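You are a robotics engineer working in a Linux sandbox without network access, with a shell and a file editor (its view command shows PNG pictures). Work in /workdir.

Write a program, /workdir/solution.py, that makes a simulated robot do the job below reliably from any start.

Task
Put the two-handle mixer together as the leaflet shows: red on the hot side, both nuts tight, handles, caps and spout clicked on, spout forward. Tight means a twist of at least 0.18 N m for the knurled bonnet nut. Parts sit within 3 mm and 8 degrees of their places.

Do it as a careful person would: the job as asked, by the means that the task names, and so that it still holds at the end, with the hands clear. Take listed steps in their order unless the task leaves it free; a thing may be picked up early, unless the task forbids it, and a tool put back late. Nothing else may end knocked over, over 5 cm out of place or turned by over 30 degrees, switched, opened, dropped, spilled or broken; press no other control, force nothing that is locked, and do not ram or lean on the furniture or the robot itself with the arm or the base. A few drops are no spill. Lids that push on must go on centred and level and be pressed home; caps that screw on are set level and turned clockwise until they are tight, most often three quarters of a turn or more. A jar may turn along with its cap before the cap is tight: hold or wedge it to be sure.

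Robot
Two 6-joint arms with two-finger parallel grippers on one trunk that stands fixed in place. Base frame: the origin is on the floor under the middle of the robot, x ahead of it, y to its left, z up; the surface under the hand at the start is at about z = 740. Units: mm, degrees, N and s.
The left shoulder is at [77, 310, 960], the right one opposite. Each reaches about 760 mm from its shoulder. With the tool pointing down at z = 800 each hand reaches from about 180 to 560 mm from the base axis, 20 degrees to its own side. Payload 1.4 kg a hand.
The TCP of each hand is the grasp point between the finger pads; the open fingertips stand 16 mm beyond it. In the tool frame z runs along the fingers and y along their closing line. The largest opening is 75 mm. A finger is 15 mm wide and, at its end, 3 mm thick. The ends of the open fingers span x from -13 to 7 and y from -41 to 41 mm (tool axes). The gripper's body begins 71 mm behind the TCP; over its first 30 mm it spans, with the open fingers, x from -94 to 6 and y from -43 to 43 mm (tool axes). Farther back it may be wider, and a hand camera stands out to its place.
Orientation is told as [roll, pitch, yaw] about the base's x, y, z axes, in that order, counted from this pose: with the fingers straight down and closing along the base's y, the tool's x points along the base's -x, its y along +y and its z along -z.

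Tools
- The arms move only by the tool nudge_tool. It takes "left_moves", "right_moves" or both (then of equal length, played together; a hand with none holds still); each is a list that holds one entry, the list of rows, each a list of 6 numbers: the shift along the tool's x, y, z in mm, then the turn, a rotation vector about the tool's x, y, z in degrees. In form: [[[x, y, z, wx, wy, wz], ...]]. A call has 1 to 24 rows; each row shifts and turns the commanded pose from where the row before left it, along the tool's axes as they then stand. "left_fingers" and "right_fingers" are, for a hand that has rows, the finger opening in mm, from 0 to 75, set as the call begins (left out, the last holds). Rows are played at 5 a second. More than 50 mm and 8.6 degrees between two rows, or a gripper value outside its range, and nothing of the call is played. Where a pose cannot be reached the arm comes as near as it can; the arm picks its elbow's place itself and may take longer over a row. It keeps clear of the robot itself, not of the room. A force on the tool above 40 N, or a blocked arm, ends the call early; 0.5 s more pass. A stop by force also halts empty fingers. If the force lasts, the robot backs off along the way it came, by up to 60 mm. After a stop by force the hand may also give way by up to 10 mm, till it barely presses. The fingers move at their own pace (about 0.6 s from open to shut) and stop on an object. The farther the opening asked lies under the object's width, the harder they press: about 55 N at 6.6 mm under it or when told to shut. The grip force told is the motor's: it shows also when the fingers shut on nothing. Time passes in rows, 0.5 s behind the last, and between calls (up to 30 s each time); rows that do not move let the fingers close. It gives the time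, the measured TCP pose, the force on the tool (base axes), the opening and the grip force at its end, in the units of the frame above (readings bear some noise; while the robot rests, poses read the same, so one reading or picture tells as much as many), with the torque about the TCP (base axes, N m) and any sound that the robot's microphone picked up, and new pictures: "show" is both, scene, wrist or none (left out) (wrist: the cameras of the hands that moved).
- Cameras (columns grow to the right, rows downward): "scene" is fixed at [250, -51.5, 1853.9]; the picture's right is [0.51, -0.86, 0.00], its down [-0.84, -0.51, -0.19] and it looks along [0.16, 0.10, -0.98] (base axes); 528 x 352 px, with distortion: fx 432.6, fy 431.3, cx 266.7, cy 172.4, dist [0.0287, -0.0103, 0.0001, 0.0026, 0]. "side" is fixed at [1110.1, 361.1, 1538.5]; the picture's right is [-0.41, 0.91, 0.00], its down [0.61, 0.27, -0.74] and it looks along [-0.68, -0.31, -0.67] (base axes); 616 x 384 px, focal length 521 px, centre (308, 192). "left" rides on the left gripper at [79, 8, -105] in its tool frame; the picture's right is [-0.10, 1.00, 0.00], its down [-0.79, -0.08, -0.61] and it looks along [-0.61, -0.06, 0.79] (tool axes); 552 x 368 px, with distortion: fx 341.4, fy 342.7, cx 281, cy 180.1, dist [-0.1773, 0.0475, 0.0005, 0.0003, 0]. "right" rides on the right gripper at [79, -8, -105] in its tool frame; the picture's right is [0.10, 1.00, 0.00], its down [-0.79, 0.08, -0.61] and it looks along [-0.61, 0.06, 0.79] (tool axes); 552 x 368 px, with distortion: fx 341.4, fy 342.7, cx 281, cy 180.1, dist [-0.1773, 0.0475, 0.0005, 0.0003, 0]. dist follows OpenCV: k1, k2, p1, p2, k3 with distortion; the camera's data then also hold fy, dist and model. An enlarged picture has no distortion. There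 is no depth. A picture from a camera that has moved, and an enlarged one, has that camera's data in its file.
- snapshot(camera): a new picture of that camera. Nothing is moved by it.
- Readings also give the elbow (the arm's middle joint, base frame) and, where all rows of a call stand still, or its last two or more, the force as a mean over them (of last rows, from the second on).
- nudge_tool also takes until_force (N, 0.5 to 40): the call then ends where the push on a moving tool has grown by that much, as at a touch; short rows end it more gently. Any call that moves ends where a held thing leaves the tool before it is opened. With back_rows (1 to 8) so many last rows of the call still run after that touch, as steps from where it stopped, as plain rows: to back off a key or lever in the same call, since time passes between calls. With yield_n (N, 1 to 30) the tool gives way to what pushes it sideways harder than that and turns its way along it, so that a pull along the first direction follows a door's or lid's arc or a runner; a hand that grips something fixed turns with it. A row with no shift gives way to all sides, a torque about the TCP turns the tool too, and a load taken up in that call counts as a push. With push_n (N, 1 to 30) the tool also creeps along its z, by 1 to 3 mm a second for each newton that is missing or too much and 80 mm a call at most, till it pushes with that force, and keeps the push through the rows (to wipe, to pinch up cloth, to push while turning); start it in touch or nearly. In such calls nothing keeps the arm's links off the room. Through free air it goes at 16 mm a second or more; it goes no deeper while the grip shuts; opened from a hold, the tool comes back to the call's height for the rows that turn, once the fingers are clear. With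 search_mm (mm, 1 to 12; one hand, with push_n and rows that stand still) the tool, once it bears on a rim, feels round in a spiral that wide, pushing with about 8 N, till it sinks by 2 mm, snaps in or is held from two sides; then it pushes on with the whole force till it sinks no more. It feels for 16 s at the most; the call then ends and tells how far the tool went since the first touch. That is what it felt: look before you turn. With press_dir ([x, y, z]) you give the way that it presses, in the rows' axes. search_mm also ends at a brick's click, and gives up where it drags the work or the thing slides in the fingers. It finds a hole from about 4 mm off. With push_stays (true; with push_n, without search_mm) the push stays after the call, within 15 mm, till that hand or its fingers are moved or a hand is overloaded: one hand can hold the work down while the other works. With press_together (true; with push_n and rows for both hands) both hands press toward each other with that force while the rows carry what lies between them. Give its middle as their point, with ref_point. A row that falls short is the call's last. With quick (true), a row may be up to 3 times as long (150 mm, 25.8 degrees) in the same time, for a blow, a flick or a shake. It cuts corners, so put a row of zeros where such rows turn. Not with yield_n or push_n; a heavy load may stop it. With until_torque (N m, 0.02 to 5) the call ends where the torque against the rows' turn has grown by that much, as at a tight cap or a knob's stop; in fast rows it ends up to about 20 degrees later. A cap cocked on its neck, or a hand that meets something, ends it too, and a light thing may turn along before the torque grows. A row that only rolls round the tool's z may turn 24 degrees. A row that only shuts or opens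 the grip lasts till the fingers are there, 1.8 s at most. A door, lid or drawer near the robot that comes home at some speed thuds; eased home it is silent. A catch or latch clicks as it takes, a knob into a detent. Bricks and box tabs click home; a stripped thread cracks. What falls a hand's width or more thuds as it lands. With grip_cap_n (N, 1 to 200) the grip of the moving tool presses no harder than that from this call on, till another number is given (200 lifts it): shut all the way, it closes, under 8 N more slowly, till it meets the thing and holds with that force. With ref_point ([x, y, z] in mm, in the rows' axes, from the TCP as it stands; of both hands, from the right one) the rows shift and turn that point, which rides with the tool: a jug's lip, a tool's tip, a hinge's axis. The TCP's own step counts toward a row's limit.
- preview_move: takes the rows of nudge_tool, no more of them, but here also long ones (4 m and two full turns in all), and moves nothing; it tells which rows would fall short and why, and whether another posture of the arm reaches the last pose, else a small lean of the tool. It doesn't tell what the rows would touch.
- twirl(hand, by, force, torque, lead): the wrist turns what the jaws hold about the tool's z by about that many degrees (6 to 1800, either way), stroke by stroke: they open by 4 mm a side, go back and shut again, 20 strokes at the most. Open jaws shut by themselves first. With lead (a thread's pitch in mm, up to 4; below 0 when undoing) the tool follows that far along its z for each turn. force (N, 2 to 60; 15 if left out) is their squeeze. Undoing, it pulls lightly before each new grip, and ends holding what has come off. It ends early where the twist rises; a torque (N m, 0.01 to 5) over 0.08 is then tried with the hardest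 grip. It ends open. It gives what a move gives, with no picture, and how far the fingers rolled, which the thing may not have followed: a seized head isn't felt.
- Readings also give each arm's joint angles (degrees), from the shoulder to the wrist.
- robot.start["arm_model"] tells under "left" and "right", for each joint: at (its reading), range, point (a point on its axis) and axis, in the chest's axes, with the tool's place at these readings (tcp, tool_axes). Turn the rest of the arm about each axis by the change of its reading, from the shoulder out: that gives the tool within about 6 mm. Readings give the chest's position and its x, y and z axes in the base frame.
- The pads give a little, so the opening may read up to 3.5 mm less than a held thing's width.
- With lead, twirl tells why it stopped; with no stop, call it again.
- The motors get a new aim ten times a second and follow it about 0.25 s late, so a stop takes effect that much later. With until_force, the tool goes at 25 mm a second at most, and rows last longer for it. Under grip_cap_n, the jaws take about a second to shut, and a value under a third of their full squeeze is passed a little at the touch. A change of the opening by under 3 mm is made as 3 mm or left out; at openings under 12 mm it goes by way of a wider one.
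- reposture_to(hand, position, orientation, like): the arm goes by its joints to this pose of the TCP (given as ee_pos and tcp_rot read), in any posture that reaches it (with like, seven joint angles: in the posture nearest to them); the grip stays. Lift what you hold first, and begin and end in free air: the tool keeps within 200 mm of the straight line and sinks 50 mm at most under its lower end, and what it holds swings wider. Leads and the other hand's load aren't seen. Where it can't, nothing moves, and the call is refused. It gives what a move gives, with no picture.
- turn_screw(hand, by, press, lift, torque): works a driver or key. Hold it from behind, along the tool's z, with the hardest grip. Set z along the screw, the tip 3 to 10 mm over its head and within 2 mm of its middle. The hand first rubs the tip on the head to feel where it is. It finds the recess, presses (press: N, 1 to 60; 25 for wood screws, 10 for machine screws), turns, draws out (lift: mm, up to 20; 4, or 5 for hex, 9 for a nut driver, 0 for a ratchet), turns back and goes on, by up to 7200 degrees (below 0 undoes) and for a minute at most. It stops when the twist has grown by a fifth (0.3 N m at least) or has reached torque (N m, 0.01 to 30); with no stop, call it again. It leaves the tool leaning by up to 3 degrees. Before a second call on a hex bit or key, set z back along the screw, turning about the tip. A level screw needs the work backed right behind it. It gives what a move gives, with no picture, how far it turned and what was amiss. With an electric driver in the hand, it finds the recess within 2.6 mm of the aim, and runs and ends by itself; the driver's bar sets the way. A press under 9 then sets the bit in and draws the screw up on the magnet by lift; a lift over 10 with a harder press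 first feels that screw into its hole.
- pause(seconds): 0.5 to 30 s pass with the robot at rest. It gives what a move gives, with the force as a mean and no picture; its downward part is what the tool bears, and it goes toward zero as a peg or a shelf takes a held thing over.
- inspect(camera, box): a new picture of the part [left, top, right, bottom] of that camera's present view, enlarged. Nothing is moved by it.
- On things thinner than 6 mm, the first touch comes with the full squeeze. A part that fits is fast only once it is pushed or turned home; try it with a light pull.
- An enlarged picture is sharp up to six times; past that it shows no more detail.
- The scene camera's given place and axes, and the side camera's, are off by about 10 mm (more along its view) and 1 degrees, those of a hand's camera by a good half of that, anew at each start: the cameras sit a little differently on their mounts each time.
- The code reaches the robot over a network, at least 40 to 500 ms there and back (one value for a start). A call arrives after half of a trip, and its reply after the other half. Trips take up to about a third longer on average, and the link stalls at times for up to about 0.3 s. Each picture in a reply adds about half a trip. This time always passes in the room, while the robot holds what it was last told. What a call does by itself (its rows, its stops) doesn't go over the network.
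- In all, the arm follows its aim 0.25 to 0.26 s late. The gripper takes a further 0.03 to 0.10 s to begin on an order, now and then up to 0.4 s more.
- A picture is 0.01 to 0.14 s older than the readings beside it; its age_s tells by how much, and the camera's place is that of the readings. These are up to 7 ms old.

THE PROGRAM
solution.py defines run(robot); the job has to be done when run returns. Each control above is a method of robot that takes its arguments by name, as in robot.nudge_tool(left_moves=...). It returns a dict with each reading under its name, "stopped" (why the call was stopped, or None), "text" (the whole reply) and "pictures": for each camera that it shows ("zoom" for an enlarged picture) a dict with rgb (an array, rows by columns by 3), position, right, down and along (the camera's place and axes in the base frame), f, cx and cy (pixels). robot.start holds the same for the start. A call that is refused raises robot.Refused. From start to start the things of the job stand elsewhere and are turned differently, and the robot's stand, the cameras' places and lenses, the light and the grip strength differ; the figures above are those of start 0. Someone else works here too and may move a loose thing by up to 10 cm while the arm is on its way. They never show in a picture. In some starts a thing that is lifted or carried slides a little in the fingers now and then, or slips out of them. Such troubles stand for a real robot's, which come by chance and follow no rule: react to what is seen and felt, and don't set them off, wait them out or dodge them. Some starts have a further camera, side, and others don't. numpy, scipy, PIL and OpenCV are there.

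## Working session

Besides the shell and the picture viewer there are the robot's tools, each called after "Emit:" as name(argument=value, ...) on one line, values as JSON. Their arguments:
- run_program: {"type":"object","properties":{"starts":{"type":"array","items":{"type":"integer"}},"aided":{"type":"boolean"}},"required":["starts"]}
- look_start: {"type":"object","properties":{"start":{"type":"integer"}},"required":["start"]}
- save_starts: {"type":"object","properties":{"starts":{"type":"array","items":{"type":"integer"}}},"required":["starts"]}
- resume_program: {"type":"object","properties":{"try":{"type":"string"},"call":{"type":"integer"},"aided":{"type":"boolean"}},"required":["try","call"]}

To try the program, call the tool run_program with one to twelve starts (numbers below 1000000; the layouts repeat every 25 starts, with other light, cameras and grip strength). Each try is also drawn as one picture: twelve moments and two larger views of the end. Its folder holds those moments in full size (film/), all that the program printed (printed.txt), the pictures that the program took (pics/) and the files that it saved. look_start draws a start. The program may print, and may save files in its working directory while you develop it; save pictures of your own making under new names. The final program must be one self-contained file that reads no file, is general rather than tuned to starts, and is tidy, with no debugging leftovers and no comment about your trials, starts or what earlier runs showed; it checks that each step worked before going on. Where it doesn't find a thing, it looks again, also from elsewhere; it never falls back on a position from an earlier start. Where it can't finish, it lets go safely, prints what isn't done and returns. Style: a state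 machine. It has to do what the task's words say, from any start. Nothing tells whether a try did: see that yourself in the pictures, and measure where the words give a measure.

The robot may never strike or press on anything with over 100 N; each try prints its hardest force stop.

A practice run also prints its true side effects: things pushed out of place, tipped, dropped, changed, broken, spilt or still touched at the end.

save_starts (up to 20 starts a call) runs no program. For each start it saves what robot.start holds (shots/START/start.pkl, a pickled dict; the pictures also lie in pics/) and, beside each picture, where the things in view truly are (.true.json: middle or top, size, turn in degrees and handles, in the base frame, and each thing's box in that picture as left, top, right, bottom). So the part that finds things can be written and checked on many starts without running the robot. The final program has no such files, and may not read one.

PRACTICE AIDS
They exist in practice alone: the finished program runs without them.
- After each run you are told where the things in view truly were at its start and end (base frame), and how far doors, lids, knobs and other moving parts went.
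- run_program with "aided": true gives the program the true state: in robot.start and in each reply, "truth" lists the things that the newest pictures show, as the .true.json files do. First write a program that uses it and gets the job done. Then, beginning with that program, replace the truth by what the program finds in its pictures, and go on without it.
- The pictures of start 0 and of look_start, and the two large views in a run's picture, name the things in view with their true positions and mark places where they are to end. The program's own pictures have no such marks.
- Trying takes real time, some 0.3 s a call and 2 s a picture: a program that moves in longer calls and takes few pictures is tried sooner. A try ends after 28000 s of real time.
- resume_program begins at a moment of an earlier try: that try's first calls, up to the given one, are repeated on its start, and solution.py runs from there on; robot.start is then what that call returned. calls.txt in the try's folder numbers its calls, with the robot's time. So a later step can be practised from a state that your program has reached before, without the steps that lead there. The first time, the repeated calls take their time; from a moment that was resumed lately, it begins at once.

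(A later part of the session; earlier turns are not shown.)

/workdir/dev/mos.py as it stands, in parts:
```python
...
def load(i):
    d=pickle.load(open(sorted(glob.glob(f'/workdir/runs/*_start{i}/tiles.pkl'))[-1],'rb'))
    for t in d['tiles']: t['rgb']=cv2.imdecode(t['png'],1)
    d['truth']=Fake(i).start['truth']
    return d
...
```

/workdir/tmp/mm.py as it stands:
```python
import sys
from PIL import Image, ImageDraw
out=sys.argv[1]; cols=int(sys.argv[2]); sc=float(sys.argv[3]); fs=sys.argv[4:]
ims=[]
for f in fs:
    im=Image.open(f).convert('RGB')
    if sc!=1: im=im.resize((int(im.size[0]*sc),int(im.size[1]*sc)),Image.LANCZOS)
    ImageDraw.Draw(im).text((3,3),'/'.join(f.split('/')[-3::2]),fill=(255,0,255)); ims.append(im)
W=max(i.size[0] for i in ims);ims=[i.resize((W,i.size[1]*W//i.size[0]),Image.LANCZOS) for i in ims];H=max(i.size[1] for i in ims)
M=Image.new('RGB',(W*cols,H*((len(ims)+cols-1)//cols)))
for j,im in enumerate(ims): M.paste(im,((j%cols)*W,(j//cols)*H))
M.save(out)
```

Emit:
run_program(starts=[2,14,3,5,19,21], aided=true)

```text
start 2: the program crashed; ended at 345 s after 350 calls; force stops 0; side effects: none; picture: runs/035_start2/film.png
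truly, at the start (base frame, mm): faucet body middle [515.0, 19.0, 783.0], turned -96.0 degrees; rubber seat middle [395.0, 251.0, 745.0], turned 8.0 degrees; hot cartridge middle [600.0, 280.0, 775.0], turned -90.0 degrees; cover bell middle [525.0, 340.0, 768.0], turned -90.0 degrees; rubber seat middle [445.0, -330.0, 749.0], turned -90.0 degrees; cold cartridge middle [600.0, -265.0, 775.0], turned -90.0 degrees; cover bell middle [525.0, -210.0, 768.0], turned -90.0 degrees; drain lift rod middle [600.0, 210.0, 794.0], turned -90.0 degrees; knurled bonnet nut middle [381.0, 190.0, 748.0], turned 0.0 degrees; red banded handle middle [496.0, 196.0, 759.0], turned -94.0 degrees; hot index cap middle [405.0, 411.0, 748.0], turned -12.0 degrees; knurled bonnet nut middle [382.0, -175.0, 748.0], turned -101.0 degrees; blue banded handle middle [525.0, -290.0, 759.0], turned -90.0 degrees; cold index cap middle [473.0, -150.0, 749.0], turned 100.0 degrees; faucet spout middle [564.0, -335.0, 801.0], turned -90.0 degrees; faucet tray middle [525.0, 280.0, 754.0], turned -90.0 degrees
truly, at the end (base frame, mm): faucet body middle [318.0, -5.0, 783.0], turned -103.0 degrees; rubber seat middle [394.0, 251.0, 745.0], turned 8.0 degrees; hot cartridge middle [629.0, 289.0, 759.0], turned -73.0 degrees; cover bell middle [525.0, 340.0, 768.0], turned -90.0 degrees; rubber seat middle [432.0, -309.0, 749.0], turned -86.0 degrees; cold cartridge middle [449.0, -180.0, 775.0], turned -70.0 degrees; cover bell middle [514.0, -210.0, 768.0], turned -96.0 degrees; drain lift rod middle [526.0, 83.0, 745.0], turned -131.0 degrees; knurled bonnet nut middle [381.0, 190.0, 748.0], turned 0.0 degrees; red banded handle middle [496.0, 196.0, 759.0], turned -94.0 degrees; hot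 index cap middle [405.0, 411.0, 748.0], turned -12.0 degrees; knurled bonnet nut middle [382.0, -175.0, 748.0], turned -101.0 degrees; blue banded handle middle [564.0, -281.0, 769.0], turned -75.0 degrees; cold index cap middle [473.0, -150.0, 749.0], turned 100.0 degrees; faucet spout middle [507.0, -262.0, 757.0], turned 82.0 degrees; faucet tray middle [525.0, 280.0, 754.0], turned -90.0 degrees

calls 350 real 451 s cpu 55
Traceback (most recent call last):
  File "solution.py", line 1886, in run
    try: (globals().get('main') or (resume if 'CKPT' in globals() else _run))(LOG)
         ~~~~~~~~~~~~~~~~~~~~~~~~~~~~~~~~~~~~~~~~~~~~~~~~~~~~~~~~~~~~~~~~~~~~^^^^^
  File "solution.py", line 1902, in main
    n0=LOG.n;job.fetch();f=job.fitter;arm=f.arm
             ~~~~~~~~~^^
  File "solution.py", line 1852, in g
    return f(s)
  File "solution.py", line 1710, in fetch
    self.fitter = Fitter(bench, name)
                  ~~~~~~^^^^^^^^^^^^^
  File "solution.py", line 1411, in __init__
    self.partner = bench.things[f"{side} {self.kind.partner}"] if self.kind.partner else None
                   ~~~~~~~~~~~~^^^^^^^^^^^^^^^^^^^^^^^^^^^^^^^
KeyError: 'hot cartridge'

start 14: the program crashed; ended at 424 s after 431 calls; force stops 0; side effects: none; picture: runs/035_start14/film.png
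truly, at the start (base frame, mm): faucet body middle [541.0, 12.0, 783.0], turned 75.0 degrees; rubber seat middle [429.0, 140.0, 745.0], turned 68.0 degrees; hot cartridge middle [600.0, 280.0, 775.0], turned -90.0 degrees; cover bell middle [525.0, 340.0, 768.0], turned -90.0 degrees; rubber seat middle [445.0, -330.0, 749.0], turned -90.0 degrees; cold cartridge middle [600.0, -265.0, 775.0], turned -90.0 degrees; cover bell middle [525.0, -210.0, 768.0], turned -90.0 degrees; drain lift rod middle [600.0, 210.0, 794.0], turned -90.0 degrees; knurled bonnet nut middle [381.0, 188.0, 748.0], turned -176.0 degrees; red banded handle middle [508.0, 219.0, 759.0], turned -136.0 degrees; hot index cap middle [364.0, 393.0, 748.0], turned 122.0 degrees; knurled bonnet nut middle [450.0, -270.0, 752.0], turned -90.0 degrees; blue banded handle middle [525.0, -290.0, 759.0], turned -90.0 degrees; cold index cap middle [384.0, -196.0, 748.0], turned -84.0 degrees; faucet spout middle [564.0, -335.0, 801.0], turned -90.0 degrees; faucet fittings tray middle [525.0, -270.0, 754.0], turned -90.0 degrees
truly, at the end (base frame, mm): faucet body middle [302.0, -8.0, 783.0], turned -85.0 degrees; rubber seat middle [369.0, 107.0, 745.0], turned 72.0 degrees; hot cartridge middle [497.0, 210.0, 806.0], turned -104.0 degrees; cover bell middle [525.0, 340.0, 768.0], turned -90.0 degrees; rubber seat middle [442.0, -330.0, 749.0], turned -90.0 degrees; cold cartridge middle [585.0, -249.0, 756.0], turned -128.0 degrees; cover bell middle [524.0, -210.0, 768.0], turned -90.0 degrees; drain lift rod middle [580.0, 140.0, 745.0], turned -120.0 degrees; knurled bonnet nut middle [381.0, 188.0, 748.0], turned -176.0 degrees; red banded handle middle [508.0, 219.0, 759.0], turned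 -136.0 degrees; hot index cap middle [364.0, 393.0, 748.0], turned 122.0 degrees; knurled bonnet nut middle [449.0, -270.0, 752.0], turned -90.0 degrees; blue banded handle middle [523.0, -291.0, 759.0], turned -89.0 degrees; cold index cap middle [384.0, -196.0, 748.0], turned -84.0 degrees; faucet spout middle [504.0, -351.0, 759.0], turned -90.0 degrees; faucet tray middle [525.0, 280.0, 754.0], turned -90.0 degrees

calls 431 real 560 s cpu 67
Traceback (most recent call last):
  File "solution.py", line 1886, in run
    try: (globals().get('main') or (resume if 'CKPT' in globals() else _run))(LOG)
         ~~~~~~~~~~~~~~~~~~~~~~~~~~~~~~~~~~~~~~~~~~~~~~~~~~~~~~~~~~~~~~~~~~~~^^^^^
  File "solution.py", line 1902, in main
    n0=LOG.n;job.fetch();f=job.fitter;arm=f.arm
             ~~~~~~~~~^^
  File "solution.py", line 1852, in g
    return f(s)
  File "solution.py", line 1710, in fetch
    self.fitter = Fitter(bench, name)
                  ~~~~~~^^^^^^^^^^^^^
  File "solution.py", line 1411, in __init__
    self.partner = bench.things[f"{side} {self.kind.partner}"] if self.kind.partner else None
                   ~~~~~~~~~~~~^^^^^^^^^^^^^^^^^^^^^^^^^^^^^^^
KeyError: 'hot cartridge'

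start 3: the program crashed; ended at 373 s after 385 calls; force stops 0; side effects: none; picture: runs/035_start3/film.png
truly, at the start (base frame, mm): faucet body middle [544.0, 4.0, 783.0], turned -119.0 degrees; rubber seat middle [378.0, 278.0, 745.0], turned -34.0 degrees; hot cartridge middle [600.0, 280.0, 775.0], turned -90.0 degrees; cover bell middle [525.0, 340.0, 768.0], turned -90.0 degrees; rubber seat middle [445.0, -330.0, 749.0], turned -90.0 degrees; cold cartridge middle [600.0, -265.0, 775.0], turned -90.0 degrees; cover bell middle [525.0, -210.0, 768.0], turned -90.0 degrees; drain lift rod middle [600.0, 210.0, 794.0], turned -90.0 degrees; knurled bonnet nut middle [375.0, 220.0, 748.0], turned 0.0 degrees; red banded handle middle [477.0, 245.0, 759.0], turned 153.0 degrees; hot index cap middle [290.0, 350.0, 748.0], turned 129.0 degrees; knurled bonnet nut middle [389.0, -168.0, 748.0], turned 163.0 degrees; blue banded handle middle [525.0, -290.0, 759.0], turned -90.0 degrees; cold index cap middle [457.0, -241.0, 752.0], turned 37.0 degrees; faucet spout middle [564.0, -335.0, 801.0], turned -90.0 degrees; faucet fittings tray middle [525.0, -270.0, 754.0], turned -90.0 degrees
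truly, at the end (base frame, mm): faucet body middle [305.0, 6.0, 783.0], turned -94.0 degrees; rubber seat middle [331.0, 145.0, 745.0], turned -60.0 degrees; hot cartridge middle [547.0, 253.0, 756.0], turned 83.0 degrees; cover bell middle [514.0, 350.0, 768.0], turned -96.0 degrees; rubber seat middle [390.0, -220.0, 745.0], turned -68.0 degrees; cold cartridge middle [434.0, -244.0, 756.0], turned 171.0 degrees; cover bell middle [523.0, -189.0, 768.0], turned -101.0 degrees; drain lift rod middle [418.0, 41.0, 745.0], turned -108.0 degrees; knurled bonnet nut middle [375.0, 220.0, 748.0], turned 0.0 degrees; red banded handle middle [477.0, 245.0, 759.0], turned 153.0 degrees; hot index cap middle [290.0, 350.0, 748.0], turned 129.0 degrees; knurled bonnet nut middle [388.0, -168.0, 748.0], turned 164.0 degrees; blue banded handle middle [536.0, -281.0, 763.0], turned -63.0 degrees; cold index cap middle [415.0, -262.0, 752.0], turned 57.0 degrees; faucet spout middle [458.0, -212.0, 757.0], turned -142.0 degrees; faucet fittings tray middle [524.0, -270.0, 754.0], turned -90.0 degrees

calls 385 real 483 s cpu 58
Traceback (most recent call last):
  File "solution.py", line 1886, in run
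    try: (globals().get('main') or (resume if 'CKPT' in globals() else _run))(LOG)
         ~~~~~~~~~~~~~~~~~~~~~~~~~~~~~~~~~~~~~~~~~~~~~~~~~~~~~~~~~~~~~~~~~~~~^^^^^
  File "solution.py", line 1902, in main
    n0=LOG.n;job.fetch();f=job.fitter;arm=f.arm
             ~~~~~~~~~^^
  File "solution.py", line 1852, in g
    return f(s)
  File "solution.py", line 1710, in fetch
    self.fitter = Fitter(bench, name)
                  ~~~~~~^^^^^^^^^^^^^
  File "solution.py", line 1411, in __init__
    self.partner = bench.things[f"{side} {self.kind.partner}"] if self.kind.partner else None
                   ~~~~~~~~~~~~^^^^^^^^^^^^^^^^^^^^^^^^^^^^^^^
KeyError: 'hot cartridge'

start 5: the program crashed; ended at 370 s after 290 calls; force stops 0; side effects: none; picture: runs/035_start5/film.png
truly, at the start (base frame, mm): faucet body middle [521.0, -7.0, 783.0], turned -95.0 degrees; rubber seat middle [442.0, 161.0, 745.0], turned 7.0 degrees; hot cartridge middle [600.0, 280.0, 775.0], turned -90.0 degrees; cover bell middle [525.0, 340.0, 768.0], turned -90.0 degrees; rubber seat middle [445.0, -330.0, 749.0], turned -90.0 degrees; cold cartridge middle [600.0, -265.0, 775.0], turned -90.0 degrees; cover bell middle [525.0, -210.0, 768.0], turned -90.0 degrees; drain lift rod middle [600.0, 210.0, 794.0], turned -90.0 degrees; knurled bonnet nut middle [450.0, 280.0, 752.0], turned -90.0 degrees; red banded handle middle [508.0, 186.0, 759.0], turned 44.0 degrees; hot index cap middle [343.0, 310.0, 748.0], turned -31.0 degrees; knurled bonnet nut middle [427.0, -252.0, 752.0], turned -9.0 degrees; blue banded handle middle [525.0, -290.0, 759.0], turned -90.0 degrees; cold index cap middle [384.0, -129.0, 748.0], turned 22.0 degrees; faucet spout middle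 [564.0, -335.0, 801.0], turned -90.0 degrees; faucet tray middle [525.0, 280.0, 754.0], turned -90.0 degrees
truly, at the end (base frame, mm): faucet body middle [298.0, 8.0, 783.0], turned -104.0 degrees; rubber seat middle [442.0, 161.0, 745.0], turned 7.0 degrees; hot cartridge middle [629.0, 276.0, 759.0], turned -97.0 degrees; cover bell middle [513.0, 279.0, 768.0], turned -88.0 degrees; rubber seat middle [447.0, -335.0, 749.0], turned -96.0 degrees; cold cartridge middle [437.0, -226.0, 756.0], turned -80.0 degrees; cover bell middle [525.0, -207.0, 768.0], turned -91.0 degrees; drain lift rod middle [484.0, 76.0, 745.0], turned -166.0 degrees; knurled bonnet nut middle [450.0, 280.0, 752.0], turned -90.0 degrees; red banded handle middle [508.0, 186.0, 759.0], turned 44.0 degrees; hot index cap middle [343.0, 310.0, 748.0], turned -31.0 degrees; knurled bonnet nut middle [424.0, -251.0, 752.0], turned -9.0 degrees; blue banded handle middle [523.0, -290.0, 759.0], turned -90.0 degrees; cold index cap middle [384.0, -129.0, 748.0], turned 22.0 degrees; faucet spout middle [431.0, -278.0, 759.0], turned 151.0 degrees; faucet tray middle [525.0, 280.0, 754.0], turned -90.0 degrees
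Trouble: the fingers do not get round the hot seat
Trouble: the cold seat is not where it was
calls 290 real 466 s cpu 52
Traceback (most recent call last):
  File "solution.py", line 1886, in run
    try: (globals().get('main') or (resume if 'CKPT' in globals() else _run))(LOG)
         ~~~~~~~~~~~~~~~~~~~~~~~~~~~~~~~~~~~~~~~~~~~~~~~~~~~~~~~~~~~~~~~~~~~~^^^^^
  File "solution.py", line 1902, in main
    n0=LOG.n;job.fetch();f=job.fitter;arm=f.arm
             ~~~~~~~~~^^
  File "solution.py", line 1852, in g
    return f(s)
  File "solution.py", line 1710, in fetch
    self.fitter = Fitter(bench, name)
                  ~~~~~~^^^^^^^^^^^^^
  File "solution.py", line 1411, in __init__
    self.partner = bench.things[f"{side} {self.kind.partner}"] if self.kind.partner else None
                   ~~~~~~~~~~~~^^^^^^^^^^^^^^^^^^^^^^^^^^^^^^^
KeyError: 'hot cartridge'

start 19: the program crashed; ended at 528 s after 363 calls; force stops 0; side effects: none; picture: runs/035_start19/film.png
truly, at the start (base frame, mm): faucet body middle [529.0, -125.0, 783.0], turned -151.0 degrees; rubber seat middle [434.0, 142.0, 749.0], turned 104.0 degrees; hot cartridge middle [600.0, 180.0, 775.0], turned -90.0 degrees; cover bell middle [525.0, 240.0, 768.0], turned -90.0 degrees; rubber seat middle [446.0, -427.0, 749.0], turned -91.0 degrees; cold cartridge middle [602.0, -363.0, 775.0], turned -91.0 degrees; cover bell middle [527.0, -308.0, 768.0], turned -91.0 degrees; drain lift rod middle [600.0, 110.0, 794.0], turned -90.0 degrees; knurled bonnet nut middle [377.0, 92.0, 748.0], turned -147.0 degrees; red banded handle middle [525.0, 160.0, 759.0], turned -90.0 degrees; hot index cap middle [362.0, 327.0, 748.0], turned -22.0 degrees; knurled bonnet nut middle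 [430.0, -288.0, 752.0], turned 164.0 degrees; blue banded handle middle [526.0, -388.0, 759.0], turned -91.0 degrees; cold index cap middle [383.0, -366.0, 748.0], turned 106.0 degrees; faucet spout middle [565.0, -433.0, 801.0], turned -91.0 degrees; faucet fittings tray middle [527.0, -368.0, 754.0], turned -91.0 degrees
truly, at the end (base frame, mm): faucet body middle [280.0, -62.0, 783.0], turned -94.0 degrees; rubber seat middle [431.0, 142.0, 749.0], turned 104.0 degrees; hot cartridge middle [365.0, 67.0, 752.0], turned -167.0 degrees; cover bell middle [525.0, 240.0, 768.0], turned -90.0 degrees; rubber seat middle [298.0, -657.0, 748.0], turned -99.0 degrees; cold cartridge middle [469.0, -280.0, 759.0], turned 155.0 degrees; cover bell middle [528.0, -307.0, 768.0], turned -91.0 degrees; drain lift rod middle [565.0, 60.0, 751.0], turned -122.0 degrees; knurled bonnet nut middle [364.0, 100.0, 748.0], turned -171.0 degrees; red banded handle middle [525.0, 160.0, 759.0], turned -90.0 degrees; hot index cap middle [362.0, 327.0, 748.0], turned -22.0 degrees; knurled bonnet nut middle [429.0, -287.0, 752.0], turned 164.0 degrees; blue banded handle middle [525.0, -387.0, 759.0], turned -91.0 degrees; cold index cap middle [373.0, -377.0, 748.0], turned 116.0 degrees; faucet spout middle [430.0, -334.0, 756.0], turned -59.0 degrees; faucet fittings tray middle [525.0, -367.0, 754.0], turned -91.0 degrees

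calls 363 real 594 s cpu 62
Traceback (most recent call last):
  File "solution.py", line 1886, in run
    try: (globals().get('main') or (resume if 'CKPT' in globals() else _run))(LOG)
         ~~~~~~~~~~~~~~~~~~~~~~~~~~~~~~~~~~~~~~~~~~~~~~~~~~~~~~~~~~~~~~~~~~~~^^^^^
  File "solution.py", line 1902, in main
    n0=LOG.n;job.fetch();f=job.fitter;arm=f.arm
             ~~~~~~~~~^^
  File "solution.py", line 1852, in g
    return f(s)
  File "solution.py", line 1710, in fetch
    self.fitter = Fitter(bench, name)
                  ~~~~~~^^^^^^^^^^^^^
  File "solution.py", line 1411, in __init__
    self.partner = bench.things[f"{side} {self.kind.partner}"] if self.kind.partner else None
                   ~~~~~~~~~~~~^^^^^^^^^^^^^^^^^^^^^^^^^^^^^^^
KeyError: 'hot cartridge'

start 21: the program crashed; ended at 414 s after 422 calls; force stops 0; side effects: none; picture: runs/035_start21/film.png
truly, at the start (base frame, mm): faucet body middle [523.0, -106.0, 783.0], turned 41.0 degrees; rubber seat middle [395.0, 205.0, 745.0], turned -110.0 degrees; hot cartridge middle [600.0, 180.0, 775.0], turned -90.0 degrees; cover bell middle [525.0, 240.0, 768.0], turned -90.0 degrees; rubber seat middle [445.0, -430.0, 749.0], turned -90.0 degrees; cold cartridge middle [600.0, -365.0, 775.0], turned -90.0 degrees; cover bell middle [525.0, -310.0, 768.0], turned -90.0 degrees; drain lift rod middle [600.0, 110.0, 794.0], turned -90.0 degrees; knurled bonnet nut middle [379.0, 67.0, 748.0], turned -113.0 degrees; red banded handle middle [498.0, 131.0, 759.0], turned 38.0 degrees; hot index cap middle [425.0, 321.0, 748.0], turned -113.0 degrees; knurled bonnet nut middle [440.0, -347.0, 752.0], turned 157.0 degrees; blue banded handle middle [525.0, -390.0, 759.0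], turned -90.0 degrees; cold index cap middle [381.0, -341.0, 748.0], turned -92.0 degrees; faucet spout middle [564.0, -435.0, 801.0], turned -90.0 degrees; faucet fittings tray middle [525.0, -370.0, 754.0], turned -90.0 degrees
truly, at the end (base frame, mm): 

calls 422 real 552 s cpu 70
Traceback (most recent call last):
  File "solution.py", line 1886, in run
    try: (globals().get('main') or (resume if 'CKPT' in globals() else _run))(LOG)
         ~~~~~~~~~~~~~~~~~~~~~~~~~~~~~~~~~~~~~~~~~~~~~~~~~~~~~~~~~~~~~~~~~~~~^^^^^
  File "solution.py", line 1902, in main
    n0=LOG.n;job.fetch();f=job.fitter;arm=f.arm
             ~~~~~~~~~^^
  File "solution.py", line 1852, in g
    return f(s)
  File "solution.py", line 1710, in fetch
    self.fitter = Fitter(bench, name)
                  ~~~~~~^^^^^^^^^^^^^
  File "solution.py", line 1411, in __init__
    self.partner = bench.things[f"{side} {self.kind.partner}"] if self.kind.partner else None
                   ~~~~~~~~~~~~^^^^^^^^^^^^^^^^^^^^^^^^^^^^^^^
KeyError: 'hot cartridge'
```

```bash
cd /workdir/runs; python3 - <<'E'
import pickle,glob,numpy as np
for d in sorted(glob.glob('035_*')):
    o=pickle.load(open(d+'/drops.pkl','rb'));s=d[4:]
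    for e in o:
        k=e['name'].split()[-1];ts=[t for t in e['truth'] if k in t['name']]
        if 'cart' in k: ts=[t for t in ts if e['name'] in t['name']]
        t=min(ts,key=lambda t:np.hypot(*(np.array(t['centre'][:2])-e['at'][:2]))) if ts else None
        s+='\n   %s h%.0f -> '%(e['name'],e['at'][2]-740)+('d%.0f tilt %.0f z %s'%(np.hypot(*(np.array(t['centre'][:2])-e['at'][:2])),t['tilt'],t['foot_top_z']) if t else 'none')
    print(s)
print(o[0]['truth'][0])
E
grep -h "real\|Trouble" 035_*/log.txt | grep -v "==" | cut -c1-150; python3 ../tmp/mm.py ../tmp/a.png 2 0.8 $(for d in 035_*; do ls $d/p*.jpg | tail -1; done)
```

```text
start14
   spout h112 -> d79 tilt 89 z [742.0, 776.0]
   rod h90 -> d48 tilt 87 z [733.0, 757.0]
   hot seat h118 -> d5 tilt 0 z [740.0, 750.0]
   cold seat h45 -> d4 tilt 0 z [744.0, 754.0]
   hot cartridge h107 -> d3 tilt 0 z [775.0, 837.0]
   cold cartridge h108 -> d56 tilt 82 z [741.0, 772.0]
start19
   spout h115 -> d52 tilt 86 z [729.0, 783.0]
   rod h91 -> d53 tilt 96 z [738.0, 766.0]
   hot seat h118 -> d19 tilt 0 z [744.0, 754.0]
   cold seat h119 -> d302 tilt 90 z [739.0, 757.0]
   hot cartridge h105 -> d25 tilt 82 z [735.0, 770.0]
   cold cartridge h108 -> d65 tilt 77 z [738.0, 780.0]
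start2
   spout h115 -> d38 tilt 95 z [736.0, 777.0]
   rod h95 -> d57 tilt 87 z [733.0, 757.0]
   hot seat h97 -> d8 tilt 0 z [740.0, 750.0]
   cold seat h120 -> d6 tilt 0 z [744.0, 754.0]
   hot cartridge h60 -> d43 tilt 103 z [739.0, 779.0]
   cold cartridge h107 -> d6 tilt 0 z [744.0, 806.0]
start21
   spout h97 -> d99 tilt 98 z [728.0, 785.0]
   rod h62 -> d64 tilt 96 z [738.0, 766.0]
   hot seat h52 -> none
   cold seat h121 -> none
   hot cartridge h87 -> none
   cold cartridge h109 -> none
start3
   spout h113 -> d85 tilt 89 z [738.0, 776.0]
   rod h95 -> d38 tilt 87 z [735.0, 756.0]
   hot seat h124 -> d5 tilt 0 z [740.0, 750.0]
   cold seat h121 -> d5 tilt 0 z [740.0, 750.0]
   hot cartridge h60 -> d50 tilt 82 z [737.0, 776.0]
   cold cartridge h105 -> d77 tilt 82 z [738.0, 774.0]
start5
   spout h113 -> d95 tilt 87 z [731.0, 780.0]
   rod h89 -> d49 tilt 87 z [733.0, 757.0]
   hot cartridge h80 -> d37 tilt 103 z [739.0, 780.0]
   cold cartridge h110 -> d82 tilt 82 z [738.0, 775.0]
{'name': 'faucet body', 'centre': [298.0, 8.0, 783.0], 'size': [250.0, 110.0, 86.0], 'yaw': -104.0, 'tilt': 0, 'foot_top_z': [740.0, 826.0]}
Trouble: the fingers do not get round the hot seat
Trouble: the cold seat is not where it was
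```

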